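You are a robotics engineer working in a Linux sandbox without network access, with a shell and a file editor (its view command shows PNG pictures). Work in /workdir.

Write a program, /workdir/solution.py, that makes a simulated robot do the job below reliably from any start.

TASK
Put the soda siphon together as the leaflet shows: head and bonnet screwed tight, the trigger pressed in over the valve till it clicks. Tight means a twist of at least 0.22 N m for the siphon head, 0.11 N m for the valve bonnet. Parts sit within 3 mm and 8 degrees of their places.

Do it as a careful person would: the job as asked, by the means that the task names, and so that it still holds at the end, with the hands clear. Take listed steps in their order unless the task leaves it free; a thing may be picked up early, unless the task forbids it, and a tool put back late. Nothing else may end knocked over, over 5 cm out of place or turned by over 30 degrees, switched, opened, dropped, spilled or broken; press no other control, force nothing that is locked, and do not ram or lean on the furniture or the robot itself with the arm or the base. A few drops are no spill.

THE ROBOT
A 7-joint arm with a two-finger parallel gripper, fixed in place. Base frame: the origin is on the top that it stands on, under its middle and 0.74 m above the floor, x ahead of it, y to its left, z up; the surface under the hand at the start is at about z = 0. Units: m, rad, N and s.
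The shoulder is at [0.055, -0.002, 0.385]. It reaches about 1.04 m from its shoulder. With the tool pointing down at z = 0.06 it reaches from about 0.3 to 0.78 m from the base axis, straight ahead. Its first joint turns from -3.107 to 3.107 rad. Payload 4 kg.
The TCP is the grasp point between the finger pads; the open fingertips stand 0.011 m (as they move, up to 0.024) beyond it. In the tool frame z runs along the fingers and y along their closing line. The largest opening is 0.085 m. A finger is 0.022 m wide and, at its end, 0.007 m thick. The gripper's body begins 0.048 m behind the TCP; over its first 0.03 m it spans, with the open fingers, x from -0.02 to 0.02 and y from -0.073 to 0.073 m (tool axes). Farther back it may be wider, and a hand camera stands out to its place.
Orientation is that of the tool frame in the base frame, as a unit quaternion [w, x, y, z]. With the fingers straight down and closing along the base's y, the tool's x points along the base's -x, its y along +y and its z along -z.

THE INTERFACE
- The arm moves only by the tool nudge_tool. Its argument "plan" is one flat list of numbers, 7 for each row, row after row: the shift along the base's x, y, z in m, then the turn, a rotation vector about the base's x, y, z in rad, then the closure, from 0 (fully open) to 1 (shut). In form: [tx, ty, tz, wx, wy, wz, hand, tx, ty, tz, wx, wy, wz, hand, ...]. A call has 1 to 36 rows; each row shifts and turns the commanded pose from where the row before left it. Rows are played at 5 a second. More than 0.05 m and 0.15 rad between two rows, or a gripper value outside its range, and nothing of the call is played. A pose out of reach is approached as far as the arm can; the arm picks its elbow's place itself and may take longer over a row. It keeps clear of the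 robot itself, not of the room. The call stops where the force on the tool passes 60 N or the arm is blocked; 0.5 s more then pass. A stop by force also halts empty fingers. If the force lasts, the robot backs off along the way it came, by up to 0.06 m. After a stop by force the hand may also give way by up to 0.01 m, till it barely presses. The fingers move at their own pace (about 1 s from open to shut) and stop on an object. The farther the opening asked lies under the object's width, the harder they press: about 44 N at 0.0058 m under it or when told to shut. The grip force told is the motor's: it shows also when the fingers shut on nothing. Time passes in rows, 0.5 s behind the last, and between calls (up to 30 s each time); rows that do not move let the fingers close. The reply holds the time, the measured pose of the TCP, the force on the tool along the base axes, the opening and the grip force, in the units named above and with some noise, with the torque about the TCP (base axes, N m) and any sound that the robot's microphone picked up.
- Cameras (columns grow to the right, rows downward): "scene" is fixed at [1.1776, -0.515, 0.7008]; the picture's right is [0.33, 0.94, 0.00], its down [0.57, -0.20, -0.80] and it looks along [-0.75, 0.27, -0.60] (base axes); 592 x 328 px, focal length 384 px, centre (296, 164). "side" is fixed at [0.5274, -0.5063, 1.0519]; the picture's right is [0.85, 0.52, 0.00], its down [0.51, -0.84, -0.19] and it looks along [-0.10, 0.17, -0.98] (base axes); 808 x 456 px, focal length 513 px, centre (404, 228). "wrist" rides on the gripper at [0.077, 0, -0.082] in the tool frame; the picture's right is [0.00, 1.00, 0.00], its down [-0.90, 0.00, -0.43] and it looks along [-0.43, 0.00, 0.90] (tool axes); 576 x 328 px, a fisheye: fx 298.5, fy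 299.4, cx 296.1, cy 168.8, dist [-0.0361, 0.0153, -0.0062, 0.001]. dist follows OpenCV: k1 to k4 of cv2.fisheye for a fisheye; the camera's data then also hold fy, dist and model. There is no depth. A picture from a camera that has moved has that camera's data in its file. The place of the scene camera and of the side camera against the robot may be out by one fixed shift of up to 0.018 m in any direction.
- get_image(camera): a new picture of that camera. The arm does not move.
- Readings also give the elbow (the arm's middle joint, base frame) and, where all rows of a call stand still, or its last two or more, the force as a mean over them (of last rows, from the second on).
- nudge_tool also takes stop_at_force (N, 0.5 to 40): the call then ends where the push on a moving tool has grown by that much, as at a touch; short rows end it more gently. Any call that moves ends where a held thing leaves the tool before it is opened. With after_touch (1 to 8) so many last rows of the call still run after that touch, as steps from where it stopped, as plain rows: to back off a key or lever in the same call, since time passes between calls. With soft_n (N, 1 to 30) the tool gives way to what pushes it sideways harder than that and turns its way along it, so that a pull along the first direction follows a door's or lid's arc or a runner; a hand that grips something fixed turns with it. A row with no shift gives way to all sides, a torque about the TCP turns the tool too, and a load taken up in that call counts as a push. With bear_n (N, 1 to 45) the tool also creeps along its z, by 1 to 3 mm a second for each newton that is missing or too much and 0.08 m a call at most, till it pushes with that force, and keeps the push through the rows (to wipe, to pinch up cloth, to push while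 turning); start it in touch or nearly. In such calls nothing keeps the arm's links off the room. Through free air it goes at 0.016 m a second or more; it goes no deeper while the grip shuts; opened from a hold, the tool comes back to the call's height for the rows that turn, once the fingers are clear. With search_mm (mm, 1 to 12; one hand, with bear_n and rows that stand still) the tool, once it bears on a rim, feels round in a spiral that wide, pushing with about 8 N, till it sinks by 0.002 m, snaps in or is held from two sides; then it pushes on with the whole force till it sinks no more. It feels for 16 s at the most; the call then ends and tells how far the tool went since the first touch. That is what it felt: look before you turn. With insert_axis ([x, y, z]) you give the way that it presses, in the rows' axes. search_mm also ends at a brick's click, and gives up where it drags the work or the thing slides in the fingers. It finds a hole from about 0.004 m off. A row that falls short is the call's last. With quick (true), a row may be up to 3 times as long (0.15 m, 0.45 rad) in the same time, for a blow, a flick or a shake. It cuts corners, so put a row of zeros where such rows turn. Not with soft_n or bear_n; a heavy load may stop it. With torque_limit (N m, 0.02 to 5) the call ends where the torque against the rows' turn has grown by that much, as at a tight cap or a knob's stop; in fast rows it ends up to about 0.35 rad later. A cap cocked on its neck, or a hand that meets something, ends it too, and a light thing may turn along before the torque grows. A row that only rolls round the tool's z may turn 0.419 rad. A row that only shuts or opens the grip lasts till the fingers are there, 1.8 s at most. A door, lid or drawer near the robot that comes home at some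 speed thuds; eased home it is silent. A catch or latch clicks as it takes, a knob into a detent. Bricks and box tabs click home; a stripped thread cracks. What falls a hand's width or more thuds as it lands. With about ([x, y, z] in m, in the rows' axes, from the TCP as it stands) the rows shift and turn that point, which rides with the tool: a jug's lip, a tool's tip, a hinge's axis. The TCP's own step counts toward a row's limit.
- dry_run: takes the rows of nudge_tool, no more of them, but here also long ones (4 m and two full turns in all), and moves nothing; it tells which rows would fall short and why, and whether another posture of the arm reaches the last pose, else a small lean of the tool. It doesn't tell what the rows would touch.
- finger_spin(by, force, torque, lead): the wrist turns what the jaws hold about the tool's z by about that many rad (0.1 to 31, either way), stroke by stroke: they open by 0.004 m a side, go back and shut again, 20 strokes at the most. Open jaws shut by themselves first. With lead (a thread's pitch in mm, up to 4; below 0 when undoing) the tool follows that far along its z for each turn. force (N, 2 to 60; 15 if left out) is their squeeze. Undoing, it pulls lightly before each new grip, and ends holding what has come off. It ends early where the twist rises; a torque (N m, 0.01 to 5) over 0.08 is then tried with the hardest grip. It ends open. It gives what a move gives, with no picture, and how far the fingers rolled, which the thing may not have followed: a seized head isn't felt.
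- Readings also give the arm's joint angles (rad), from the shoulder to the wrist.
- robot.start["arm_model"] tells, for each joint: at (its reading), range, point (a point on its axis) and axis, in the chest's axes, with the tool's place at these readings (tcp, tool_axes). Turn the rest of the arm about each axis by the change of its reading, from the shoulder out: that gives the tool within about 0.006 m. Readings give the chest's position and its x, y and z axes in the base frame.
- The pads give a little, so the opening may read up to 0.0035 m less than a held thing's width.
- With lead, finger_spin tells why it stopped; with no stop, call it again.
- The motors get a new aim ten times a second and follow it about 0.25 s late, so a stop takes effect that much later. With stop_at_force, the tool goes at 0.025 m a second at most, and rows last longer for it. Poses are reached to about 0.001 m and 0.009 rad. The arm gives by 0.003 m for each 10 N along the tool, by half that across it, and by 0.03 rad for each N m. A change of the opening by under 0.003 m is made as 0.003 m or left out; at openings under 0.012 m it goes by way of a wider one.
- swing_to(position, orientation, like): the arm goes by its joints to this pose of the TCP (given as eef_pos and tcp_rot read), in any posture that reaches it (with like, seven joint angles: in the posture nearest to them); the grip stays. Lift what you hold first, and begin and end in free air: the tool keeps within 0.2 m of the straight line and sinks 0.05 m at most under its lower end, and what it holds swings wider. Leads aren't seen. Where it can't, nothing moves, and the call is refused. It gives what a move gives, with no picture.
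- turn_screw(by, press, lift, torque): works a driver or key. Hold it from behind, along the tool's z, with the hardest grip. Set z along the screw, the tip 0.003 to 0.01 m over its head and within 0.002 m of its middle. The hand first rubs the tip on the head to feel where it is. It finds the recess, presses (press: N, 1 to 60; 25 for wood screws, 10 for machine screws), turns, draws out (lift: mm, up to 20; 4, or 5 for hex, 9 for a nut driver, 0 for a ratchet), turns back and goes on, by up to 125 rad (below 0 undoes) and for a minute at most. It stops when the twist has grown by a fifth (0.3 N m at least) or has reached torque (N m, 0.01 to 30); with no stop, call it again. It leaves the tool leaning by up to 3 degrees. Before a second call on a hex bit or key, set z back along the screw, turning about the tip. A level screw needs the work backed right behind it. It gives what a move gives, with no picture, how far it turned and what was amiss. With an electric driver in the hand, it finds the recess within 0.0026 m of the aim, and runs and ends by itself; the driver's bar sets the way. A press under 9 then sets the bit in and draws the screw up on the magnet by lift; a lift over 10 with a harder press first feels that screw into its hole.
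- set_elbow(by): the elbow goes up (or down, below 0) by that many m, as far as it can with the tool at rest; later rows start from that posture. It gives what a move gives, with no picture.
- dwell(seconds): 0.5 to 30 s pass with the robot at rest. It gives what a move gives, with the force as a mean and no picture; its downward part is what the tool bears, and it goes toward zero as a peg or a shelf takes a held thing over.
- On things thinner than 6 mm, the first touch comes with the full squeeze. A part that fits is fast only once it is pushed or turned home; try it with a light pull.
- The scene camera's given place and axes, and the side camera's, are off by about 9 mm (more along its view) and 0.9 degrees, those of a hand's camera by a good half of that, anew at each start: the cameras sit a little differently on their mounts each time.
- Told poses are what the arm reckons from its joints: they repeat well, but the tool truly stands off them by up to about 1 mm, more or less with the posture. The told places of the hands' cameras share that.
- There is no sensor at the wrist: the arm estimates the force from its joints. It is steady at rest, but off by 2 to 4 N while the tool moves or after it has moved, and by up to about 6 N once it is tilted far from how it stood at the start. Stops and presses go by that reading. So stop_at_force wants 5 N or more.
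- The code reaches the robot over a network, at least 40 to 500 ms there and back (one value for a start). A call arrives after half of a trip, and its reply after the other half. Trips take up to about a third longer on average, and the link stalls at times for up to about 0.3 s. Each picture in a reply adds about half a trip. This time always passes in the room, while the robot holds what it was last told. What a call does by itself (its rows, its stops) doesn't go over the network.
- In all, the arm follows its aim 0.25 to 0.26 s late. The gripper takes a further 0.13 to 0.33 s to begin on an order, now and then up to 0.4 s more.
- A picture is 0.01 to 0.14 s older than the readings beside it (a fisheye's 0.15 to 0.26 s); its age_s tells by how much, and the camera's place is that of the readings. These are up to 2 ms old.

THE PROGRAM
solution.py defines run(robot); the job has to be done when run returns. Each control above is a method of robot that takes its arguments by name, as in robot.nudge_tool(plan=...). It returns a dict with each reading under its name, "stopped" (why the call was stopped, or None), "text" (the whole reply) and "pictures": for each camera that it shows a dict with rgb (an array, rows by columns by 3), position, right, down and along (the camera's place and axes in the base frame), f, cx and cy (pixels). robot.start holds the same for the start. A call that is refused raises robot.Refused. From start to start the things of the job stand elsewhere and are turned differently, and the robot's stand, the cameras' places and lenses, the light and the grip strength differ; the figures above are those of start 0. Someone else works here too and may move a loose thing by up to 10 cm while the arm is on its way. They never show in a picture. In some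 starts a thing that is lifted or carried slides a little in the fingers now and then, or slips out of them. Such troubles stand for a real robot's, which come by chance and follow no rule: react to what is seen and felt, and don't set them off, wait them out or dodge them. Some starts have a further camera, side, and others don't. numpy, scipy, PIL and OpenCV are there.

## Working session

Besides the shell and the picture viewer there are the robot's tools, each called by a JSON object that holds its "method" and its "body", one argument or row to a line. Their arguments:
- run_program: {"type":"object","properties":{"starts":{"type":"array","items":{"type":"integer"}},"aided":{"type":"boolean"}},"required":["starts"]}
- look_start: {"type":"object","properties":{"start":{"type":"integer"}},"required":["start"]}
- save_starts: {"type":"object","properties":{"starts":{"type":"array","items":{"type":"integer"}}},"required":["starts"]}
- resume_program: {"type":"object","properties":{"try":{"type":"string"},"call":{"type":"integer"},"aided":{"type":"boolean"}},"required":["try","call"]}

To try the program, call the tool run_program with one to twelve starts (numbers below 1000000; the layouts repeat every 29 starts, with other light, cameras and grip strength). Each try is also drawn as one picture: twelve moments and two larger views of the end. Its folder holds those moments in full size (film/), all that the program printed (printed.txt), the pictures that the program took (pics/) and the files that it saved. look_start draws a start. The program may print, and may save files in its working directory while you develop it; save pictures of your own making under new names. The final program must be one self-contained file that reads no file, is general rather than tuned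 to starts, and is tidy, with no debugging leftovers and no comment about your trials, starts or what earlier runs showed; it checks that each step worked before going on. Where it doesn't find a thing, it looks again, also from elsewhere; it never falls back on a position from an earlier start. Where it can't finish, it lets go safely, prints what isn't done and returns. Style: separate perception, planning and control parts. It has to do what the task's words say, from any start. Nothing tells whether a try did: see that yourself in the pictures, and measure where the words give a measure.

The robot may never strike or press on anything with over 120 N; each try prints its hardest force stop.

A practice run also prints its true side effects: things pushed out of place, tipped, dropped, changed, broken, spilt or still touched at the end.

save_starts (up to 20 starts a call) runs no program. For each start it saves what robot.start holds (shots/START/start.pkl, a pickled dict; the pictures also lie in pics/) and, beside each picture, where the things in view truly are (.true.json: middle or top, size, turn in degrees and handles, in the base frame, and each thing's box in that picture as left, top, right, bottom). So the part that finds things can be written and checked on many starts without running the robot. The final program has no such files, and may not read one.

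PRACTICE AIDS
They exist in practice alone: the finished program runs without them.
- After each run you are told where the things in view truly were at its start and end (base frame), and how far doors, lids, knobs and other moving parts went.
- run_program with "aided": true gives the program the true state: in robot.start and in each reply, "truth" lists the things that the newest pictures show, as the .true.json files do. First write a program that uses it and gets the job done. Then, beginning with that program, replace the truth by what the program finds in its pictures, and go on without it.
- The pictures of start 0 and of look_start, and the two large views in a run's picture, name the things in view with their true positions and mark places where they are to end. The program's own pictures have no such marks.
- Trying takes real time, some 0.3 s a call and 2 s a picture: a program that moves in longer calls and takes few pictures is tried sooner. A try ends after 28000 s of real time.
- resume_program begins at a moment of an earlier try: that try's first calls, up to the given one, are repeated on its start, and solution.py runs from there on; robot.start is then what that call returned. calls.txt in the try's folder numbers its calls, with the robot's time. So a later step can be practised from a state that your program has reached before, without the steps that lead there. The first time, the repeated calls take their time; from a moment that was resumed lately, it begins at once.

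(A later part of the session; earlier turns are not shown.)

```bash
cd /workdir && cat src/c2_finding.py
```

```text
class Clues:
    """What some views tell about a shape that is sought, leaving out what other things cover."""

    def __init__(self, shape, views, others=(), grounds=()):
        """The grounds are things that the shape may lie on; they hide its edges but cover no colours."""
        self.shape, self.views, self.screens = shape, views, [*others, *grounds]
        self.known, self.maps = [], []
        for view in views:
            covered = np.zeros(view.rgb.shape[:2], np.uint8)
            for other in others:
                if (other.middle - view.eye) @ view.pose[:3, 2] > 0:
                    view.silhouette(other.shape.solids, other.pose, covered)
            known = (view.unblocked > cv2.dilate(covered, np.ones((3, 3), np.uint8))).astype(np.float32)
            self.known.append(known)
            self.maps.append({colour: view.evidence(colour) * known for colour in shape.samples})

    def blobs(self, colour, height):
        """Where patches of a colour, of a size that suits the shape, meet a level plane."""
        area, places = 4 * np.prod(np.sort(self.shape.half)[:2]), []
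        for view, maps in zip(self.views, self.maps):
            patches = cv2.morphologyEx((maps[colour] > 0.2).astype(np.uint8), cv2.MORPH_CLOSE, np.ones((3, 3)))
            _, _, stats, centres = cv2.connectedComponentsWithStats(patches)
            points = view.on_plane(centres[1:], height)
            sizes = stats[1:, cv2.CC_STAT_AREA] * (np.linalg.norm(points - view.eye, axis=1) / view.focal[0]) ** 2
            good = (stats[1:, cv2.CC_STAT_AREA] > 5) & (sizes > 0.08 * area) & (sizes < 40 * self.shape.radius ** 2)
            places += list(points[good])
        return places

    def fill(self, poses, nearest=5):
        """For each of an array of poses, how well the colours there bear the shape out."""
        middles = poses[..., :3, :3] @ self.shape.middle + poses[..., :3, 3]
        middle = middles.reshape(-1, 3).mean(axis=0)
        worth = np.array([(0.1 + view.shows(middle[None])[0]) / view.pixel_size(middle) ** 2 for view in self.views])
        total, seen = 0, 0
        for i in np.argsort(-worth)[:nearest]:
            view = self.views[i]
            for colour, points in self.shape.samples.items():
                placed = points @ np.swapaxes(poses[..., :3, :3], -1, -2) + poses[..., None, :3, 3]
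                pixels = view.project(placed.reshape(-1, len(points), 3))
                total += view.sample(self.maps[i][colour], pixels).sum(axis=1) * worth[i]
                seen += (0.2 + 0.8 * view.sample(self.known[i], pixels)).sum(axis=1) * worth[i]
        return (total / seen).reshape(poses.shape[:-2])

    def cover(self, poses):
        """For each of an array of poses, how much of the shape's colour its outlines take in, and how little else."""
        solid, total = self.shape.solids[0], np.zeros(poses.shape[:-2])
        corners = solid.corners @ np.swapaxes(poses[..., :3, :3], -1, -2) + poses[..., None, :3, 3]
        for view, maps in zip(self.views, self.maps):
            small = cv2.resize(maps[solid.colour], None, fx=0.25, fy=0.25, interpolation=cv2.INTER_AREA)
            pixels = np.clip(view.project(corners) / 4, -500, 500).astype(np.int32)
            for index in np.ndindex(total.shape):
                mask = cv2.fillConvexPoly(np.zeros(small.shape, np.uint8), cv2.convexHull(pixels[index]), 1)
                total[index] += np.vdot(small, mask)
        return total

    def climb(self, poses, score, leaning=False):
        """The poses, each slid and turned on its top to where it scores best, and their scores."""
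        poses, radius = np.array(poses), self.shape.radius
        for step in radius * np.array([0.4, 0.3, 0.2, 0.15, 0.1, 0.07, 0.05, 0.03] if not leaning else
                                      [0.2, 0.2, 0.15, 0.15, 0.1, 0.1, 0.07, 0.07, 0.05, 0.05, 0.03, 0.03]):
            around = np.tile(np.eye(4), (len(poses), 1, 1))
            around[:, :3, 3] = poses[:, :3, :3] @ self.shape.middle + poses[:, :3, 3]
            moves = [np.eye(4)] + [shift(step * heading(a)) for a in circle(6)]
            moves += [turn(Z, sign * step / radius) for sign in (1, -1)]
            if leaning:
                moves += [shift(0, 0, sign * step / 2) for sign in (1, -1)]
                moves += [turn(heading(a), step / radius) for a in circle(6)]
            tried = around[:, None] @ np.array(moves) @ (np.linalg.inv(around) @ poses)[:, None]
            scores = score(tried)
            poses = tried[np.arange(len(poses)), scores.argmax(axis=1)]
        return poses, scores.max(axis=1)

    def best_views(self, thing, count):
        points = apply(thing.pose, np.vstack(list(self.shape.samples.values())))
        worth = [view.sample(known, view.project(points)[None]).mean() ** 2 / view.pixel_size(thing.middle)
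                 for view, known in zip(self.views, self.known)]
        return [i for i in np.argsort(worth)[::-1][:count] if worth[i] > 0.15 * max(worth)]

    def colour_match(self, thing):
        """Near 1 where a thing fills its outline with its colours, and they don't spill over it."""
        inside, outside, area, rim = 0, 0, 1, 1
        for i in self.best_views(thing, 4):
            view, maps, known = self.views[i], self.maps[i], self.known[i]
            values, whole = np.full(known.shape, -1, np.float32), np.zeros(known.shape, np.uint8)
            for colour in maps:
                mask = view.silhouette([solid for solid in self.shape.solids if solid.colour == colour], thing.pose)
                values, whole = np.where(mask, np.maximum(values, maps[colour]), values), whole | mask
            ring = cv2.dilate(whole, np.ones((13, 13), np.uint8)) > cv2.dilate(whole, np.ones((5, 5), np.uint8))
            inside += values[whole > 0].sum()
            area += (0.2 + 0.8 * known[whole > 0]).sum()
            outside += np.max([maps[colour][ring] for colour in maps], axis=0).clip(0).sum()
            rim += known[ring].sum()
        return inside / area - 2 * outside / rim

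    def quality(self, thing):
        """Well over 1 for a thing that is truly there, by its colours and its edges."""
        views = [self.views[i] for i in self.best_views(thing, 4)]
        return self.colour_match(thing) + self.shape.shine + edge_match(thing, views, self.screens) if views else -1.0

    def shortlist(self, seeds, count, score):
        """The likeliest poses, from lists of first guesses, one list for each place."""
        climbs = [self.climb(poses, score) for poses in seeds]
        matches = [self.colour_match(Thing(self.shape, poses[fills.argmax()])) for poses, fills in climbs]
        return [T for i in np.argsort(matches)[::-1][:3] if matches[i] > max(matches) - 0.35
                for T in distinct(*climbs[i], self.shape, count)]

    def refine(self, T, spread, count=4):
        thing = Thing(self.shape, T)
        views = [self.views[i] for i in self.best_views(thing, count)]
        wide = [6, 4] if self.shape.radius > 0.07 else []
        return fit(thing, views, spread, wide + [3, 2, 2, 1.5, 1, 1], self.screens) if views else thing


def distinct(poses, scores, shape, count):
    """The best-scored poses, leaving out those that put the shape much where a better one does."""
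    points, kept = np.vstack(list(shape.samples.values())), []
    for i in np.argsort(scores)[::-1]:
        placed = apply(poses[i], points)
        gaps = [np.linalg.norm(placed[:, None] - apply(T, points), axis=2).min(axis=1).max() for T in kept
                if T[2, :3] @ poses[i][2, :3] > 0.5]
        if min(gaps, default=1) > 0.25 * shape.radius + 2 * MM:
            kept.append(poses[i])
        if len(kept) == count:
            break
    return kept


def spaced(places, gap):
    kept = []
    for place in places:
        if all(np.linalg.norm(place[:2] - other[:2]) > gap for other in kept):
            kept.append(place)
    return kept


class Table:
    """A map of where the views have shown the bare table."""

    CELL, CORNER, CELLS = 5 * MM, np.array([-0.4, -1.0]), (400, 340)

    def __init__(self):
        rows, columns = np.indices(self.CELLS)
        self.points = np.dstack([self.CORNER[0] + columns * self.CELL, self.CORNER[1] + rows * self.CELL, 0 * rows])
        self.bare, self.outline = np.zeros(self.CELLS, bool), None

    def update(self, views, screens):
        for view in views:
            covered = np.zeros(view.rgb.shape[:2], np.uint8)
            for thing in screens:
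                view.silhouette(thing.shape.solids, thing.pose, covered)
            bare = ((view.evidence("table") > 0.5) & (view.unblocked > covered)).astype(np.uint8)
            steep = np.linalg.norm(self.points - view.eye, axis=2) < 2.2 * view.eye[2]
            self.bare |= steep & (view.sample(cv2.erode(bare, np.ones((3, 3))), view.project(self.points)) > 0)

    def trace(self):
        """Draws the outline round what has been seen of the table."""
        solid = cv2.morphologyEx(self.bare.astype(np.uint8), cv2.MORPH_OPEN, np.ones((5, 5)))
        _, labels, stats, _ = cv2.connectedComponentsWithStats(solid)
        areas = stats[1:, cv2.CC_STAT_AREA]
        large = 1 + np.flatnonzero(areas > max(0.02 / self.CELL ** 2, 0.2 * areas.max(initial=0)))
        if len(large):
            self.outline = cv2.convexHull(self.points[np.isin(labels, large)][:, :2].astype(np.float32))

    def side_toward(self, direction):
        """The outward normal of that side of the table which faces most nearly in a direction."""
        angle = radians(cv2.minAreaRect(self.outline)[2])
        return max((heading(angle + quarter) for quarter in circle(4)), key=lambda normal: normal @ direction)

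    def bare_share(self, point, radius):
        """How much of the ground round a point has been seen to be bare table."""
        near = np.hypot(self.points[..., 0] - point[0], self.points[..., 1] - point[1]) < radius
        return self.bare[near].sum() / max(near.sum(), 1)

    def depth(self, point):
        """How far inside the table's edge a point lies."""
        if self.outline is None:
            return 1.0
        return cv2.pointPolygonTest(self.outline, (float(point[0]), float(point[1])), True)


PLAUSIBLE, SURE = 0.55, 0.9
FLAT = np.array([5 * MM, 5 * MM, 0, 0, 0, 0.15])
LEANING = np.array([5 * MM, 5 * MM, 4 * MM, 0.15, 0.15, 0.15])


class Finder:
    """Finds the fixtures and the parts in views."""

    def __init__(self, world):
        self.world, self.table = world, world.table

    def clues(self, name, shape, views, on_siphon=False):
        others = {other: thing for other, thing in self.world.things.items() if other != name}
        grounds = list(others) if on_siphon else [board for board in BOARDS if board in others and name in PARTS]
        return Clues(shape, views, [others[other] for other in others if other not in grounds],
                     [others[ground] for ground in grounds])

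    def fixture(self, name, views, places=None):
        """A fixture that stands on the table, and its quality."""
        shape = FIXTURES[name]
        clues = self.clues(name, shape, views)
        if places is None:
            places = [place for place in clues.blobs(shape.solids[0].colour, shape.solids[0].vertices[:, 2].mean())
                      if self.table.depth(place) > 0 and 0.1 < hypot(*place[:2]) < 1.1]
        seeds = [[shift(*place[:2], 0) @ turn(Z, yaw) for yaw in ([0] if shape is BOTTLE else circle(8))]
                 for place in spaced(places, 0.5 * shape.radius)]
        poses = clues.shortlist(seeds, 2, clues.cover if shape is LEAFLET else clues.fill)
        poses += [turned(T, pi * Z) for T in poses if name in BOARDS]
        things = [clues.refine(T, FLAT * [4, 4, 0, 0, 0, 1]) for T in poses]
        return max(((thing, clues.quality(thing)) for thing in things), key=lambda pair: pair[1],
                   default=(None, -1))

    def tops(self, place, reach):
        """The heights of the tops within reach of a place."""
        heights = {0.0}
        for board in (self.world.things[name] for name in BOARDS if name in self.world.things):
            beyond = (np.abs(apply(inverse(board.pose), place)) - board.shape.half)[:2].max()
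            if beyond < -reach:
                return {BOARD_TOP}
            if beyond < reach:
                heights.add(BOARD_TOP)
        return heights

    def may_lean(self, name, thing):
        """Whether something stands near enough for the thing to lean on it."""
        box = thing.pose @ shift(thing.shape.middle)
        return self.world.box_clearance(box, np.zeros((1, 3)), thing.shape.half[None], skip=(name,)) < 6 * MM

    def part(self, part, views, near=None, radius=0.15, avoid=()):
        """A loose part, anywhere on the table or within a radius of a point, and its quality."""
        shape = part.shape
        clues = self.clues(part.name, shape, views)

        def allowed(place):
            return (self.table.depth(place) > -0.01 and (near is None or distance(place[:2], near[:2]) < radius)
                    and all(distance(place[:2], other[:2]) > 20 * MM for other in avoid)
                    and hypot(*place[:2]) > 0.17 and self.table.bare_share(place, 0.09) > 0.2)

        places = [place for place in clues.blobs(shape.solids[-1].colour, 15 * MM) if allowed(place)]
        poses = clues.shortlist([[shift(*place[:2], top) @ turn(Z, yaw) @ shape.resting(up)
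                                  for top in self.tops(place, shape.radius) for up in part.rests
                                  for yaw in ([0] if part.is_round and abs(up[2]) == 1 else circle(12))]
                                 for place in spaced(places, 0.5 * shape.radius)], 5, clues.fill)
        things = [clues.refine(T, FLAT) for T in poses]
        if part.name in BOARD_SEATS and "tube board" in self.world.things:
            seat = self.world.things["tube board"].pose @ BOARD_SEATS[part.name]
            things += [clues.refine(seat, FLAT)] if allowed(seat[:3, 3]) else []
        ranked = sorted(((clues.quality(thing), thing) for thing in things), key=lambda pair: -pair[0])
        known = [thing.pose for name, thing in self.world.things.items() if name == part.name]
        for _, thing in ranked[:3]:
            if self.may_lean(part.name, thing):
                nearby = [T for T in known if distance(apply(T, shape.middle), thing.middle) < 10 * MM]
                for T in (thing.pose, clues.climb([thing.pose], clues.fill, leaning=True)[0][0], *nearby):
                    leaning = clues.refine(clues.refine(T, LEANING).pose, LEANING)
                    if np.abs((leaning.pose - thing.pose)[2]) @ [*shape.half, 1] > 2 * MM:
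                        ranked.append((clues.quality(leaning) - 0.05, leaning))
        quality, thing = max(ranked, key=lambda pair: pair[0], default=(-1, None))
        return thing, quality

    @staticmethod
    def in_hand(part, expected, pads, view):
        """A held part, which may have slid along the pads or turned between them. The pads are a tool pose."""
        shape, clues, held = part.shape, Clues(part.shape, [view]), inverse(pads) @ expected

        def slides(poses):
            moves = inverse(pads) @ np.asarray(poses) @ inverse(held)
            return np.stack([moves[..., 0, 3] / (4 * MM), moves[..., 2, 3] / (4 * MM), moves[..., 0, 2] / 0.1], axis=-1)

        def merit(thing):
            """A part slides downward more readily than any other way."""
            slide, down = slides(thing.pose), -pads[2, :3:2]
            sunk = max(slide[:2] @ down, 0)
            oddness = hypot(sunk, 3.5 * distance(slide[:2], sunk * down), slide[2])
            return edge_match(thing, [view]) + 0.3 * clues.colour_match(thing) - 0.03 * oddness

        grid = itertools.product(np.linspace(-8, 8, 13) * MM, np.linspace(-4, 8, 7) * MM, np.linspace(-0.21, 0.21, 7))
        poses = np.array([pads @ shift(x, 0, z) @ turn(Y, angle) @ held for x, z, angle in grid])
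        steps, guesses = slides(poses), []
        for i in np.argsort(0.03 * np.linalg.norm(steps, axis=1) - outline_contrast(shape, expected, poses, view)):
            if len(guesses) < 8 and all(np.abs(steps[i] - steps[j]).max() > 0.6 for j in guesses):
                guesses.append(i)
        sight = pose(axes_along(apply(expected, shape.middle) - view.eye, pads[:3, 0]), pads[:3, 3])
        tight, loose = np.r_[mm(1, 0.3, 0.35), 0.015, 0.04, 0.015], np.r_[mm(2, 0.3, 2), 0.015, 0.06, 0.015]
        near = fit(Thing(shape, expected), [view], tight, (4, 3, 2, 1.5, 1, 1), frame=sight)
        far = max((fit(Thing(shape, T), [view], loose, (3, 2, 1.5, 1, 1), frame=pads)
                   for T in [expected, *poses[guesses]]), key=merit)
        return far if merit(far) > merit(near) + (0.02 if part.name in ("head", "bonnet", "trigger") else 0.2) else near

    def on_siphon(self, part, place, views, least):
        """A part at its place on the siphon, or resting over it. None if no fit has the least quality."""
        clues = self.clues(part.name, part.shape, views, on_siphon=True)
        spread = np.array([1.5 * MM, 1.5 * MM, 3 * MM, 0.06, 0.06, 0 if part.is_round else 0.12])
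        guesses = [shift(0, 0, height - place[2, 3]) @ place for height in {part.seat, part.release, part.entry}]
        if part.name == "head":
            cores = [fit(Thing(HEAD_CORE, T), views, spread, (3, 2, 2, 1.5, 1, 1), clues.screens) for T in guesses]
            things = [self.head_round(max(cores, key=lambda core: edge_match(core, views, clues.screens)), clues)]
        else:
            things = [clues.refine(T, spread) for T in guesses]
        best = max(things, key=clues.quality)
        if clues.quality(best) < SURE or tilt_of(best.pose) > radians(5):
            cocked = self.cocked([best.pose, *guesses], clues)
            best = cocked if clues.quality(cocked) > max(clues.quality(best) + 0.05, SURE) else best
        return best if clues.quality(best) > least else None

    @staticmethod
    def cocked(guesses, clues):
        """The best fit among the poses that lean away from some guesses."""
        seeds = [turned(T, 0.5 * heading(azimuth), apply(T, clues.shape.middle))
                 for T in guesses for azimuth in circle(6)]
        poses = distinct(*clues.climb(seeds, clues.fill, leaning=True), clues.shape, 4)
        return max((clues.refine(clues.refine(T, LEANING).pose, LEANING) for T in [guesses[0], *poses]),
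                   key=clues.quality)

    @staticmethod
    def head_round(core, clues):
        """The whole head, turned about its round core so that its spout and socket are where the views have them."""
        poses = np.array([core.pose @ turn(Z, yaw) for yaw in circle(60)])
        qualities = np.array([clues.quality(Thing(HEAD, T)) for T in poses])
        peaks = np.flatnonzero((qualities >= np.roll(qualities, 1)) & (qualities >= np.roll(qualities, -1)))
        spread = np.array([0.5 * MM, 0.5 * MM, 1 * MM, 0.02, 0.02, 0.3])
        heads = [fit(Thing(HEAD, poses[i]), clues.views, spread, (3, 2, 2, 1.5, 1, 1), clues.screens, poses[i])
                 for i in sorted(peaks, key=lambda i: -qualities[i])[:4]]
        return max(heads, key=lambda head: clues.quality(head) + 0.15 * head.pose[:3, 0] @ core.pose[:3, 0])

    def in_valve(self, part, place, views):
        """The stem or the spring in the head, or None. Both are told by where the stem's brass rod shows."""
        def blueness(radius, low, high):
            """Along the near side of a stretch of the axis. The least of any view, as shiny brass may look grey."""
            least = np.inf
            for view in views:
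                toward = unit((view.eye - place[:3, 3]) * [1, 1, 0])
                line = place[:3, 3] * [1, 1, 0] + radius * toward + np.linspace(low * Z, high * Z, 6)
                lines = line + np.multiply.outer(mm(-1, 0, 1), np.cross(Z, toward))[:, None]
                least = min(least, view.sample(view.hues, view.project(lines))[..., 1].mean(axis=1).min())
            return least

        mouth = PARTS["stem"].entry
        foot, tip = blueness(*mm(5.2, 202.5, 206)) < 0, blueness(*mm(3.2, 211, 220)) < -0.2
        heights = {("stem", True, True): part.seat, ("spring", False, True): part.seat, ("spring", False, False): mouth}
        height = heights.get((part.name, foot, tip))
        return height and Thing(part.shape, shift(0, 0, height - place[2, 3]) @ place)
```

```bash
cd /workdir && cat src/d1_planning.py
```

```text
# ----------------------------------------------------------------------------------------------
# Planning
# ----------------------------------------------------------------------------------------------

class Kinematics:
    """The arm's joints: forward from the robot's own model, inverse from a plain 7-joint arm."""

    SHOULDER = np.array([0.06, 0.0, 0.385])
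    UPPER_ARM, FOREARM, HAND = 0.4208, 0.3143, 0.3095
    SWIVELS = (0.0, 0.35, -0.35, 0.7, -0.7)
    SPARE = np.array([0.15, 0.15, 0.15, 0.07, 0.15, 0.12, 0.15])

    def __init__(self, start):
        model = start["arm_model"]
        chest = pose(np.transpose(start["chest axes"]), start["chest position"])
        self.zero, self.limits = np.array(model["at"]), np.array(model["range"])
        self.points = apply(chest, model["point"])
        self.axes = unit(np.array(model["axis"]) @ chest[:3, :3].T)
        self.tool = chest @ pose(np.transpose(model["tool_axes"]), model["tcp"])

    def forward(self, q):
        """The tool's pose, and a point on each joint's axis and that axis."""
        T, points, axes = np.eye(4), np.empty((7, 3)), np.empty((7, 3))
        for i, (point, axis) in enumerate(zip(self.points, self.axes)):
            points[i], axes[i] = apply(T, point), T[:3, :3] @ axis
            joint = turn(axis, q[i] - self.zero[i])
            joint[:3, 3] = point - joint[:3, :3] @ point
            T = T @ joint
        return T @ self.tool, points, axes

    def solve(self, T, q):
        """The joints near q that bring the tool to a pose, or as near to it as they can."""
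        low, high = self.limits[:, 0] + self.SPARE / 2, self.limits[:, 1] - self.SPARE / 2
        low[3] = 0.3
        for _ in range(25):
            now, points, axes = self.forward(q)
            error = np.r_[T[:3, 3] - now[:3, 3], 0.3 * rotvec_between(now, T)]
            if np.abs(error).max() < 0.5 * MM:
                break
            J = np.vstack([np.cross(axes, now[:3, 3] - points).T, 0.3 * axes.T])
            step = J.T @ np.linalg.solve(J @ J.T + 4e-4 * np.eye(6), error)
            q = np.clip(q + step * min(1, 0.3 / np.abs(step).max()), low, high)
        return q

    def wrist(self, T):
        """Where each of these tool poses needs the wrist, seen from the shoulder."""
        return T[..., :3, 3] - self.HAND * T[..., :3, 2] - self.SHOULDER

    def in_reach(self, T):
        wrist = self.wrist(T)
        span = np.linalg.norm(wrist, axis=-1)
        return (span > 0.266) & (span < 0.722) & (np.hypot(wrist[..., 0], wrist[..., 1]) > 0.13)

    def postures(self, T):
        """Elbow-up joint angles for a tool pose, by the elbow's swivel and the wrist's flip."""
        if not self.in_reach(T):
            return {}
        wrist = self.wrist(T)
        span = np.linalg.norm(wrist)
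        line = wrist / span
        up = unit(Z - line[2] * line)
        along = (self.UPPER_ARM ** 2 - self.FOREARM ** 2 + span ** 2) / (2 * span)
        found = {}
        for swivel in self.SWIVELS:
            elbow = along * line + sqrt(self.UPPER_ARM ** 2 - along ** 2) * apply(turn(line, swivel), up)
            q1, q2 = atan2(elbow[1], elbow[0]), acos(elbow[2] / self.UPPER_ARM)
            upper = turn(Z, q1) @ turn(Y, q2)
            forearm = (wrist - elbow) @ upper[:3, :3]
            q3, q4 = -atan2(forearm[1], forearm[0]), acos(np.clip(forearm[2] / self.FOREARM, -1, 1))
            W = (upper @ turn(Z, -q3) @ turn(Y, q4)).T @ T @ turn(Z, pi)
            q5, q6, q7 = -atan2(W[1, 2], W[0, 2]), acos(np.clip(W[2, 2], -1, 1)), -atan2(W[2, 1], -W[2, 0])
            for flip, hand in enumerate([(q5, q6, q7), (wrap(q5 + pi), -q6, wrap(q7 + pi))]):
                q = np.array([q1, q2, q3, q4, *hand])
                if abs(q3) < 1.6 and np.all(np.minimum(q - self.limits[:, 0], self.limits[:, 1] - q) > self.SPARE):
                    found[swivel, flip] = q
        return found

    @staticmethod
    def strain(q):
        """How awkward a posture is: elbow swung out, forearm rolled, arm straight or folded, wrist straight."""
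        return 0.5 * abs(q[2]) + 0.25 * abs(q[4]) + 2 * max(0, 0.6 - q[3], q[3] - 2.3) + 3 * max(0, 0.35 - abs(q[5]))


def box_gap(points, middles, halves, enough):
    """The least gap, up to enough, between some points and some boxes; negative where a point is inside."""
    x, y, z = points.T
    for (mx, my, mz), (hx, hy, hz) in zip(middles, halves):
        dx, dy, dz = np.abs(x - mx) - hx, np.abs(y - my) - hy, np.abs(z - mz) - hz
        widest = np.maximum(np.maximum(dx, dy), dz)
        least = widest.min()
        if 0 < least < enough:
            near = widest < enough
            least = sqrt((np.maximum([dx[near], dy[near], dz[near]], 0) ** 2).sum(axis=0).min())
        enough = min(enough, least)
    return enough


class World:
    """What is known to stand where."""

    def __init__(self):
        self.things = {"stand": Thing(STAND, np.eye(4), 8 * MM)}
        self.table, self.wall = Table(), None
        self.unknown_below = 0.3

    def box_clearance(self, T, middles, halves, skip=(), enough=0.06):
        """The least gap between some boxes, given in the frame T, and the things and the wall."""
        back, least = inverse(T), enough
        extent = np.linalg.norm(np.abs(middles) + halves, axis=1).max() + enough
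        for name, thing in self.things.items():
            if name in skip or np.linalg.norm(thing.middle - T[:3, 3]) > thing.shape.radius + extent:
                continue
            local = back @ thing.pose
            rough = np.linalg.norm(np.maximum(np.abs(apply(local, thing.shape.middle) - middles) - halves, 0), axis=1)
            near = rough - thing.shape.radius - thing.slack < least
            if near.any():
                points = apply(local, thing.shape.points)
                least = box_gap(points, middles[near], halves[near], least + thing.slack) - thing.slack
        if self.wall is not None:
            normal, offset = self.wall
            least = min(least, offset - (apply(T, middles) @ normal + halves @ np.abs(normal @ T[:3, :3])).max())
        return least

    def hand_clearance(self, T, narrow, wide=None, skip=()):
        """The least gap round the hand at a tool pose. Only the fingertips may graze the table."""
        middles, halves = hand_boxes(narrow, wide or narrow)
        heights = apply(T, middles)[:, 2] - halves @ np.abs(T[2, :3]) - self.unknown_below
        heights[-len(HAND_BODY):] -= 6 * MM
        return min(heights.min(), self.box_clearance(T, middles, halves, skip))

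    def part_clearance(self, part, T):
        """The least gap round a part at a pose."""
        shape = part.shape
        return min(shape.lowest(T), self.box_clearance(T, shape.middle[None], shape.half[None], (part.name,)))

    def arm_clearance(self, joints):
        """The least gap round the forearm, from the points on the joints' axes."""
        elbow, wrist = joints[3], joints[5]
        forearm = pose(axes_along(wrist - elbow), (elbow + wrist) / 2)
        half = np.array([[0.05, 0.05, np.linalg.norm(wrist - elbow) / 2 + 0.05]])
        return min(wrist[2] - 0.07, self.box_clearance(forearm, np.zeros((1, 3)), half, skip=("stand",)))

    def room_at(self, spot, part):
        """How far, up to 0.1 m, anything but a part stands from a spot on the table."""
        return self.box_clearance(shift(*spot[:2], 0), np.zeros((1, 3)), np.array([[0, 0, 0.2]]), (part.name,), 0.1)

    def openness(self, spot, part):
        """How good a spot is for a part: with room round it, away from the table's edge and well within reach."""
        return (self.room_at(spot, part) + 0.7 * min(self.table.depth(spot), 0.13) - 0.5 * abs(hypot(*spot[:2]) - 0.52)
                + 0.5 * min(distance(spot[:2], self.things["bottle"].middle[:2]), 0.2))

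    def blocks_view(self, eye, target, skip=()):
        return any(thing.hides(target[None], eye)[0] for name, thing in self.things.items() if name not in skip)


class Planner:
    """Finds postures, ways through free air and places to look from."""

    MARGIN, CRUISE = 15 * MM, 0.12
    JOINT_WEIGHTS = np.array([1, 1, 0.7, 0.7, 0.5, 0.5, 0.25])

    def __init__(self, kinematics, world):
        self.kinematics, self.world = kinematics, world
        self.random = np.random.default_rng(0)

    def effort(self, q, other):
        return float(np.abs(q - other) @ self.JOINT_WEIGHTS)

    def posture(self, poses, near):
        """Cost and joints of the best posture for the first pose from which the others are reached."""
        choices = [self.kinematics.postures(T) for T in poses]
        ranked = []
        for key, q in choices[0].items():
            if all(key in other and np.abs(other[key] - q).max() < 1.0 for other in choices[1:]):
                strain = max(self.kinematics.strain(choice[key]) for choice in choices)
                ranked.append((strain + 0.2 * self.effort(q, near), key))
        for cost, key in sorted(ranked):
            if all(self.world.arm_clearance(self.kinematics.forward(choice[key])[1]) > self.MARGIN
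                   for choice in (choices[0], choices[-1])):
                return cost, choices[0][key]
        return None

    def tool_clearance(self, T, width, grip):
        """The least gap round the hand and what it holds."""
        gap = self.world.hand_clearance(T, width)
        return min(gap, self.world.part_clearance(grip.part, T @ inverse(grip.tool))) if grip else gap

    def clearance(self, q, width, grip):
        T, joints, _ = self.kinematics.forward(q)
        return min(self.tool_clearance(T, width, grip), self.world.arm_clearance(joints))

    def is_free(self, a, b, width, grip, ends):
        """Whether the straight way between two postures keeps its margin; less will do near the ends."""
        reach = np.abs(b - a) @ [0.8, 0.8, 0.5, 0.6, 0.35, 0.35, 0.12] + 1e-9
        t = 0.0
        while t <= 1:
            q = a + t * (b - a)
            gap = self.clearance(q, width, grip)
            if gap < min([self.MARGIN] + [room - 2 * MM + 0.03 * self.effort(q, end) for end, room in ends]):
                return False
            t += max(gap, 10 * MM) / reach
        return True

    def raised(self, q, height, aside=(0, 0)):
        """The posture that has the tool at a height, if it is lower."""
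        T = self.kinematics.forward(q)[0]
        return self.kinematics.solve(shift(*aside, height - T[2, 3]) @ T, q) if height > T[2, 3] + 0.01 else q

    def halfway(self, a, b):
        """A posture between two others that has the tool on the straight line."""
        A, B, T = (self.kinematics.forward(q)[0] for q in (a, b, (a + b) / 2))
        return self.kinematics.solve(pose(T[:3, :3], (A + B)[:3, 3] / 2), (a + b) / 2)

    def exposure(self, way):
        """How far a way carries a part high up or near the table's edge, whence it could fall to the floor."""
        total = 0
        for a, b in zip(way, way[1:]):
            places = [self.kinematics.forward(a + t * (b - a))[0][:3, 3] for t in (0.15, 0.5, 0.85)]
            odds = [np.exp(-max(0, self.world.table.depth(place)) / (0.4 * abs(place[2]) + 0.02)) for place in places]
            total += (np.mean(odds) + 0.05) * (self.effort(a, b) + 0.1)
        return total

    def ways(self, start, goal, carrying, detour):
        """Lists of postures from start to goal, the better ones first."""
        heights = [] if detour else np.arange(self.CRUISE, 0.6, 0.05)
        ups, downs = ([self.raised(q, height) for height in heights] for q in (start, goal))
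        if carrying:
            ups, downs = ({id(q): q for q in postures}.values() for postures in (ups, downs))
            yield from sorted(([start, up, *via, down, goal] for up, down in itertools.product(ups, downs)
                               for via in ([], [self.halfway(up, down)])), key=self.exposure)
        else:
            yield from ([start, up, down, goal] for up, down in zip(ups, downs))
        for spread in (0.04, 0.07, 0.1, 0.13):
            yield from sorted((self.roundabout(start, goal, spread) for _ in range(50)), key=self.exposure)

    def roundabout(self, start, goal, spread):
        """A way that leaves the direct one at random, by about this much."""
        up, down = (self.raised(q, self.random.uniform(self.CRUISE, 0.45), self.random.normal(0, spread, 2))
                    for q in (start, goal))
        via = (up + down) / 2 + self.random.normal(0, 3 * spread, 7) - [0, 2 * spread, 0, 0, 0, 0, 0]
        return [start, up, np.clip(via, *(self.kinematics.limits + [0.2, -0.2]).T), down, goal]

    def path(self, start, goal, width, grip, detour):
        """Free steps from start to goal, or None. Each is a tool pose and a posture, or no posture to go straight."""
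        ends = [(q, self.clearance(q, width, grip)) for q in (start, goal)]

        @cache
        def steps(a, b, upright):
            a, b, forward = np.array(a), np.array(b), self.kinematics.forward
            if self.is_free(a, b, width, grip, ends):
                return [(forward(q)[0], q) for q in self.swings(a, b)]
            if upright and self.is_line_free(forward(a)[0], forward(b)[0], width, grip):
                return [(forward(b)[0], None)]
            return None

        for way in self.ways(start, goal, grip is not None, detour):
            legs = [(tuple(way[i]), tuple(way[i + 1]), i in (0, len(way) - 2)) for i in range(len(way) - 1)]
            if all(steps(*leg) is not None for leg in legs):
                return [step for leg in legs for step in steps(*leg)]
        return None

    def is_line_free(self, A, B, width, grip):
        """Whether the hand may go straight from one pose to another."""
        poses = [shift(t * (B - A)[:3, 3]) @ turned(A, t * rotvec_between(A, B)) for t in np.linspace(0, 1, 30)]
        gaps = [self.tool_clearance(T, width, grip) for T in poses]
        least = min(self.MARGIN, gaps[0], gaps[-1]) - 2 * MM
        return self.kinematics.in_reach(np.array(poses)).all() and min(gaps) > least

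    def swings(self, a, b):
        """The way from one posture to another, in nearly straight steps that end with the wrist bent."""
        if np.abs(b - a).max() < 0.005:
            return []
        line = np.array([self.kinematics.forward(a + t * (b - a))[0][:3, 3] for t in np.linspace(0, 1, 7)])
        straight = (segment_distance(line, line[0], line[-1]).max() < 0.05
                    and line[:, 2].min() > min(line[0, 2], line[-1, 2]) - 0.02)
        if straight and np.abs(b - a)[:6].max() < 1.2 and abs(b[6] - a[6]) < 2.6:
            return [b]
        halt = max((a + t * (b - a) for t in (0.5, 0.3, 0.7)), key=lambda q: min(abs(q[5]), 0.35))
        return self.swings(a, halt) + self.swings(halt, b)

    def viewpoints(self, target, gap, slants, near, width, others=(), skip=()):
        """Tool poses and postures, best first, from which the hand camera sees a point above the fingers.

        Directions unlike the others (unit vectors from the point to earlier viewpoints) are preferred.
        """
        ranked = []
        for slant, azimuth, roll in itertools.product(slants, circle(12), circle(8)):
            toward_eye = sin(slant) * heading(azimuth) + cos(slant) * Z
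            eye = target + gap * toward_eye
            camera = pose(axes_along(-toward_eye, heading(azimuth + pi / 2)), eye) @ turn(Z, roll) @ turn(X, -0.14)
            T = camera @ inverse(HAND_CAMERA)
            if T[2, 2] < -0.55 and self.kinematics.in_reach(T):
                alike = max([toward_eye @ other for other in others], default=0)
                cost = 1 + T[2, 2] + 12 * max(0, alike - 0.72) + 0.5 * abs(slant - slants[0])
                postures = self.kinematics.postures(T).values()
                moves = [self.kinematics.strain(q) + 0.3 * self.effort(q, near) for q in postures]
                if moves:
                    ranked.append((cost + min(moves), len(ranked), T, eye))
        for _, _, T, eye in sorted(ranked):
            if self.world.hand_clearance(T, width) > 2 * self.MARGIN and not self.world.blocks_view(eye, target, skip):
                found = self.posture([T], near)
                if found:
                    yield T, found[1]
```

```bash
cd /workdir && cat src/d2_handling.py
```

```text
BACK_OFF, LAY_RISE, DRAG_LIFT = 50 * MM, 30 * MM, 4 * MM


@dataclass(eq=False)
class Grip:
    """A way to hold a part: the tool's pose in the part's frame."""
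    part: Part
    hold: Hold
    tool: np.ndarray
    cost: float = 0
    style: tuple = ()       # the same for grips that differ only by a turn of a round hold about its axis

    @cached_property
    def is_free(self):
        """Whether the hand can come and close without touching the rest of the part."""
        points = apply(inverse(self.tool), self.part.shape.points)
        boxes = hand_boxes(self.hold.width + 2 * MM, self.hold.opening)
        return box_gap(np.vstack([points, points + 10 * MM * Z]), *boxes, 1 * MM) > 0.3 * MM

    @cached_property
    def risk(self):
        """A cost for fingers that come close under an overhang."""
        if not self.hold.overhung:
            return 0
        points = apply(inverse(self.tool), self.part.shape.points)
        return 200 * (4 * MM - box_gap(points, *hand_boxes(self.hold.width + 10 * MM, self.hold.opening), 4 * MM))

    @property
    def way_out(self):
        """The shift, in the tool's frame, by which the hand leaves: back, but not up against an overhang."""
        axis = (inverse(self.tool) @ self.hold.frame)[:3, 2]
        return -BACK_OFF * unit(Z - axis[2] * axis * (self.hold.overhung and abs(axis[2]) < 0.6))


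def pinch(hold, lean, back, up):
    """The tool's pose in a hold's frame, and how long a stretch lies well between the pads.

    The hand leans from the hold's axis toward its x axis. A corner of the pads lies at the
    hold's low end; back and up draw the hand away from there, across and along the axis.
    """
    acute = min(lean, pi - lean)
    forward, across = np.array([-sin(acute), -cos(acute)]), np.array([cos(acute), -sin(acute)])
    corner = np.array([back - np.interp(acute, np.radians([0, 20, 45, 70, 90]), mm(-11, -7, 0, 3, 6)), hold.low + up])
    tip = corner - PAD_WIDTH / 2 * across
    line = np.c_[np.zeros(50), np.linspace(hold.low, hold.high, 50)] - tip
    bite = np.clip(-(line @ forward) / (2 * MM * sin(acute) ** 2 + 1e-9), 0, 1)
    between = bite * (np.abs(line @ across) < PAD_WIDTH / 2) * (line @ forward > -PAD_LENGTH)
    u, v = tip - fingertip(hold.width) * forward
    if lean > pi / 2:
        v = hold.low + hold.high - v
    return shift(u, 0, v) @ turn(Y, pi + lean), between.mean() * (hold.high - hold.low)


def lowest_point(tools, width):
    """The height of the hand's lowest point, for each of some tool poses."""
    middles, halves = hand_boxes(width, width)
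    return (tools[..., 2, 3, None] + tools[..., 2, :3] @ middles.T - np.abs(tools[..., 2, :3]) @ halves.T).min(axis=-1)


def centred(tool, hold):
    """A tool pose in a part's frame, once the closing fingers have drawn the hold's axis between them."""
    local = inverse(tool) @ hold.frame @ shift(0, 0, (hold.low + hold.high) / 2)
    squared = turned(local, rotvec_onto(local[:3, 2], local[:3, 2] * [1, 0, 1]))
    squared[1, 3] = 0
    return tool @ local @ inverse(squared)


@cache
def grips_of(part):
    """A part's grips, their tool poses and their costs, which grow as the pads hold less of it."""
    grips, leans = [], np.radians([0, 15, 30, 45, 60, 66, 72, 80, 90, 100, 108, 120, 135, 150, 165, 180])
    for hold, lean, back, up in itertools.product(part.holds, leans, mm(-8, -4, 0, 2, 4, 6, 8), mm(0, 2, 5, 11)):
        tool, stretch = pinch(hold, lean, back, up)
        share = stretch / min(hold.high - hold.low, 18 * MM)
        least_back, most_back = -hold.width / 3 * (abs(cos(lean)) < 0.8), 8 * MM * (abs(cos(lean)) < 0.9)
        if share > 0.35 and least_back <= back <= most_back:
            cost = hold.cost + 2 * max(0, 1 - share) + 40 * back + 20 * up
            grips += [Grip(part, hold, hold.frame @ turn(Z, side) @ tool @ turn(Z, flip), cost,
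                           (lean, back, up, flip, hold, side if hold.sides == 2 else 0))
                      for flip in (0, pi) for side in circle(hold.sides)]
    return grips, np.array([grip.tool for grip in grips]), np.array([grip.cost for grip in grips])


@cache
def sideways_grips(part):
    """For each lean of the hand, the best grip on a part that lies with its y axis up."""
    grips = {}
    for grip in sorted(grips_of(part)[0], key=lambda grip: grip.cost):
        pick, key = part.shape.resting(Y) @ grip.tool, (grip.style[0], grip.style[3])
        if key not in grips and pick[2, 2] < -0.9 and lowest_point(pick, grip.hold.width) > 0.5 * MM and grip.is_free:
            grips[key] = grip
    return list(grips.values())


def pinch_cost(points):
    """Cost, middle and width of what the pads would close on. The points are in the frame of the fingertips."""
    beyond = np.maximum(np.abs(points[:, 0]) - PAD_WIDTH / 2, points[:, 2])
    maybe, (x, y, z) = points[beyond < 1 * MM, 1], points[beyond < -1 * MM].T
    if len(y) < 6 or not 3 * MM < np.ptp(maybe) < 60 * MM:
        return np.inf, 0, 0
    one, other = x[y > y.max() - 0.7 * MM], x[y < y.min() + 0.7 * MM]
    skew = max(0, one.min() - other.max(), other.min() - one.max()) / np.ptp(maybe)
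    taper = np.ptp(maybe) - np.ptp(y)
    bite = min(np.ptp(x), 12 * MM) + 2 * min(np.ptp(z), 5 * MM)
    cost = 4 * skew + 500 * taper + 150 * (22 * MM - bite) if skew < 0.4 and taper < 1.2 * MM else np.inf
    return cost, (maybe.min() + maybe.max()) / 2, round(np.ptp(maybe), 3)


def makeshift_grips(part, source, yaws):
    """Grips on any two opposite sides of a lying part, with the fingertips down on its top. They do for dragging."""
    points = apply(source, part.shape.points)
    for yaw, lean in itertools.product(yaws, np.radians([0, 10, -10, 20, -20, 32, -32, 45, -45, 60, -60])):
        height = points[:, 2].min() + 1 * MM + PAD_WIDTH / 2 * abs(sin(lean))
        tips, along = shift(0, 0, height) @ pointing_down(yaw) @ turn(Y, lean), points @ heading(yaw)
        for offset in np.arange(along.min() - 8 * MM, along.max() + 8 * MM, max(1.5 * MM, part.shape.radius / 15)):
            pads = shift(offset * heading(yaw)) @ tips
            cost, middle, width = pinch_cost(apply(inverse(pads), points))
            if cost < np.inf:
                tool = inverse(source) @ pads @ shift(0, middle, -fingertip(width))
                hold = Hold(width, 0, 0, max(width - 4.5 * MM, 0), width + 9 * MM, frame=tool)
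                yield Grip(part, hold, tool, cost, (lean, round(yaw, 1)))


@dataclass
class Transfer:
    """A planned pick and place: the part's poses, and the arm's postures on the way to each."""
    grip: Grip
    source: np.ndarray
    target: np.ndarray
    lift: float
    pick_posture: np.ndarray
    place_posture: np.ndarray
    cost: float


class Handler:
    """Plans how a part gets from where it lies to where it is wanted."""

    def __init__(self, planner):
        self.planner, self.world, self.kinematics = planner, planner.world, planner.kinematics
        self.misses = Counter()     # how often each style of grip has failed

    def rough_costs(self, tools, rise):
        """What it costs at least to have the hand at each of these poses; infinite where it can't be."""
        possible = lowest_point(tools, 0) > -3 * MM
        for way in (tools, tools @ shift(0, 0, -BACK_OFF), shift(0, 0, rise) @ tools):
            possible &= self.kinematics.in_reach(way)
        stretch = np.abs(np.linalg.norm(self.kinematics.wrist(tools), axis=-1) - 0.52)
        return np.where(possible, 0.9 * (1 + tools[..., 2, 2]) + 2 * np.maximum(stretch - 0.12, 0), np.inf)

    def dock(self, grip, T, ways, near, placing):
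        """Further cost and posture for the hand at a pose that it comes to from one way and leaves by another.

        As they let go, the fingers may brush what stands beside the part.
        """
        hold, skip = grip.hold, (grip.part.name,)
        opening, least = (hold.loose, -2 * MM) if placing else (hold.opening, 0.2 * MM)
        gap = self.world.hand_clearance(T, hold.width, opening, skip)
        if gap < least:
            return None
        middles, halves = (boxes[-len(HAND_BODY):] for boxes in hand_boxes(hold.width, opening))
        room = self.world.box_clearance(T, middles, halves, skip)
        if room < 5 * MM:
            return None
        for way, share in itertools.product(ways, (0.4, 1)):
            between = pose(T[:3, :3], T[:3, 3] + share * (way - T)[:3, 3])
            if self.world.hand_clearance(between, hold.width, opening, skip) < least + (share - 0.4) * 2 * MM:
                return None
        found = self.planner.posture([*ways, T], near)
        return found and (found[0] + 60 * max(0, 20 * MM - room) + 180 * max(0, 1.5 * MM - gap), found[1])

    def lift_for(self, part, source):
        """How far a part goes straight up: out of any socket, and clear of its neighbours."""
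        return next((lift for lift in mm(30, 50, 80, 110, 140)
                     if self.world.part_clearance(part, shift(0, 0, lift) @ source) > 12 * MM), 50 * MM)

    def place(self, grip, targets, costs, rise, near, among=4):
        """Cost, target and posture for about the best of some targets that a grip can put its part at."""
        tools, found = targets @ grip.tool, []
        costs = costs + self.rough_costs(tools, rise) + 0.3 * np.maximum(0, -tools[:, 2, 0])
        for i in np.argsort(costs)[:np.isfinite(costs).sum()]:
            ways = [shift(0, 0, rise) @ tools[i], tools[i] @ shift(grip.way_out)]
            docked = self.dock(grip, tools[i], ways, near, placing=True)
            found += [(costs[i] + docked[0], targets[i], docked[1])] if docked else []
            if len(found) == among:
                break
        return min(found, key=lambda choice: choice[0], default=None)

    def sideways_cost(self, part, target, near):
        """What it costs to bring a part to a target, if it is picked up lying with its y axis up."""
        placings = (self.place(grip, target[None], grip.cost, 20 * MM, near) for grip in sideways_grips(part))
        return min(placed[0] if placed else 8 for placed in placings)

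    def transfer(self, part, source, targets, costs, rise, near, tries=12):
        """About the cheapest way from a pose to one of some targets, or None. It comes down by the rise."""
        grips, tools, grip_costs = grips_of(part)
        targets, lift = np.array(targets), self.lift_for(part, source)
        sources = np.array([source] + [source @ shift(2 * part.shape.middle) @ turn(X, pi)] * part.reversible)
        picking = grip_costs + self.rough_costs(sources[:, None] @ tools, lift)
        picking += [0.4 * self.misses[grip.style] for grip in grips]
        rough = np.full(picking.shape, np.inf)
        for i in np.flatnonzero(np.isfinite(picking).any(axis=0)):
            if i == 0 or not part.is_round or np.isinf(rough[:, i - 1]).all() or grips[i - 1].style != grips[i].style:
                placing = (costs + self.rough_costs(targets @ tools[i], rise)).min()
            rough[:, i] = picking[:, i] + placing
        rough += self.planner.random.uniform(0, 0.02, rough.shape)
        best, unplaceable = None, set()
        for k, i in zip(*np.unravel_index(np.argsort(rough, axis=None)[:np.isfinite(rough).sum()], rough.shape)):
            grip, tool = grips[i], sources[k] @ tools[i]
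            kind = grip.style if part.is_round else grip
            if best and (tries <= 0 or rough[k, i] > best.cost):
                break
            if kind in unplaceable or not grip.is_free:
                continue
            ways = [tool @ shift(0, 0, -BACK_OFF), shift(0, 0, lift) @ tool]
            picked = self.dock(grip, tool, ways, near, placing=False)
            if not picked or (best and rough[k, i] + picked[0] > best.cost):
                tries -= 0.1 * bool(best)
                continue
            placed = self.place(grip, targets, costs, rise, picked[1])
            if not placed:
                unplaceable.add(kind)
                continue
            tries -= 1
            cost = picking[k, i] + picked[0] + placed[0] + grip.risk
            if best is None or cost < best.cost:
                best = Transfer(grip, sources[k], placed[1], lift, picked[1], placed[2], cost)
        return best

    def ways_out(self, part, source):
        """Level shifts that take a lying part, past everything else, into the open and well within reach."""
        world, middle, ranked = self.world, apply(source, part.shape.middle), []

        def gap(way):
            box = shift(way + DRAG_LIFT * Z) @ source
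            return world.box_clearance(box, part.shape.middle[None], part.shape.half[None], (part.name,))

        for azimuth, length in itertools.product(circle(16), mm(40, 80, 130)):
            way = length * heading(azimuth)
            if min(gap(share * way) for share in np.linspace(0.1, 1, 10)) > min(gap(0 * way), 2 * MM) - 0.5 * MM:
                ranked.append((world.openness(middle + way, part) - 0.2 * length, way))
        ranked.sort(key=lambda pair: -pair[0])
        return spaced([way for _, way in ranked if world.table.depth(middle + way) > 0.04], 0.06)[:3]

    def dragging(self, part, source, near):
        """A way to draw a part into the open, if it lies hemmed in or nearly out of reach; or None."""
        middle = apply(source, part.shape.middle)
        neighbour = min((thing for name, thing in self.world.things.items() if name != part.name),
                        key=lambda thing: np.linalg.norm(apply(thing.pose, thing.shape.points) - middle, axis=1).min())
        yaws = np.r_[yaw_of(neighbour.pose) + circle(24), atan2(source[1, 2], source[0, 2]) + circle(4)]
        grips = list(makeshift_grips(part, source, yaws))
        tools = np.reshape([source @ grip.tool for grip in grips], (-1, 4, 4))
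        costs = self.rough_costs(tools, DRAG_LIFT) + [grip.cost + 0.4 * self.misses[grip.style] for grip in grips]
        best, ways = None, self.ways_out(part, source)
        for i in np.argsort(costs)[:np.isfinite(costs).sum()]:
            grip, tool = grips[i], tools[i]
            if best and costs[i] > best.cost - 0.5:
                break
            if self.world.hand_clearance(tool, grip.hold.width, grip.hold.opening, (part.name,)) < 0:
                continue
            for way in ways:
                ends = [tool @ shift(0, 0, -BACK_OFF), shift(way + DRAG_LIFT * Z) @ tool]
                docked = grip.is_free and self.dock(grip, tool, ends, near, placing=False)
                if docked:
                    if best is None or costs[i] + docked[0] < best.cost:
                        best = Transfer(grip, source, shift(way) @ source, DRAG_LIFT, docked[1], None,
                                        costs[i] + docked[0])
                    break
        return best

    @staticmethod
    def lays(part, spots):
        """The poses in which a part may rest on some spots; a row for each, with its turns if the part is round."""
        rolls = np.array([turn(Z, angle) for angle in circle(24 if part.is_round else 1)])
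        return np.array([shift(spot) @ turn(Z, yaw) @ part.shape.resting(up) @ rolls for spot in spots
                         for up in part.rests for yaw in circle(1 if part.is_round and abs(up[2]) == 1 else 8)])

    def laying(self, grip, spots, near):
        """A way to lay down a part that is already held, or None."""
        placed = self.place(grip, self.lays(grip.part, spots).reshape(-1, 4, 4), 0, LAY_RISE, near)
        return placed and Transfer(grip, None, placed[1], 0, None, placed[2], placed[0])

    def stopover(self, part, source, spots, targets, rise, near):
        """A way to lay a part down on a free spot: the first step of the cheapest chain to one of the targets."""
        grips, tools, grip_costs = grips_of(part)
        lays = self.lays(part, spots)
        handling = np.array([self.rough_costs(lay @ tools, LAY_RISE) for lay in lays[:, 0]]) + grip_costs + 1
        members = {}
        for i in np.flatnonzero(np.isfinite(handling).any(axis=0)):
            if grips[i].is_free and grips[i].cost < 1.5:
                members.setdefault(grips[i].style if part.is_round else grips[i], []).append(i)
        handling = np.array([handling[:, group].min(axis=1) for group in members.values()]).T
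        placings = {}
        for grip in (grips[group[0]] for group in members.values()):
            if grip.style not in placings:
                placings[grip.style] = (self.place(grip, np.array(targets), 0, rise, near, 1) or [np.inf])[0]
        onward = np.array([placings[grips[group[0]].style] for group in members.values()])
        for _ in range(3):
            remaining = (handling + onward).min(axis=1)
            onward = np.minimum(onward, (handling + remaining[:, None]).min(axis=0))
        return self.transfer(part, source, lays.reshape(-1, 4, 4), np.repeat(remaining, lays.shape[1]), LAY_RISE, near)
```

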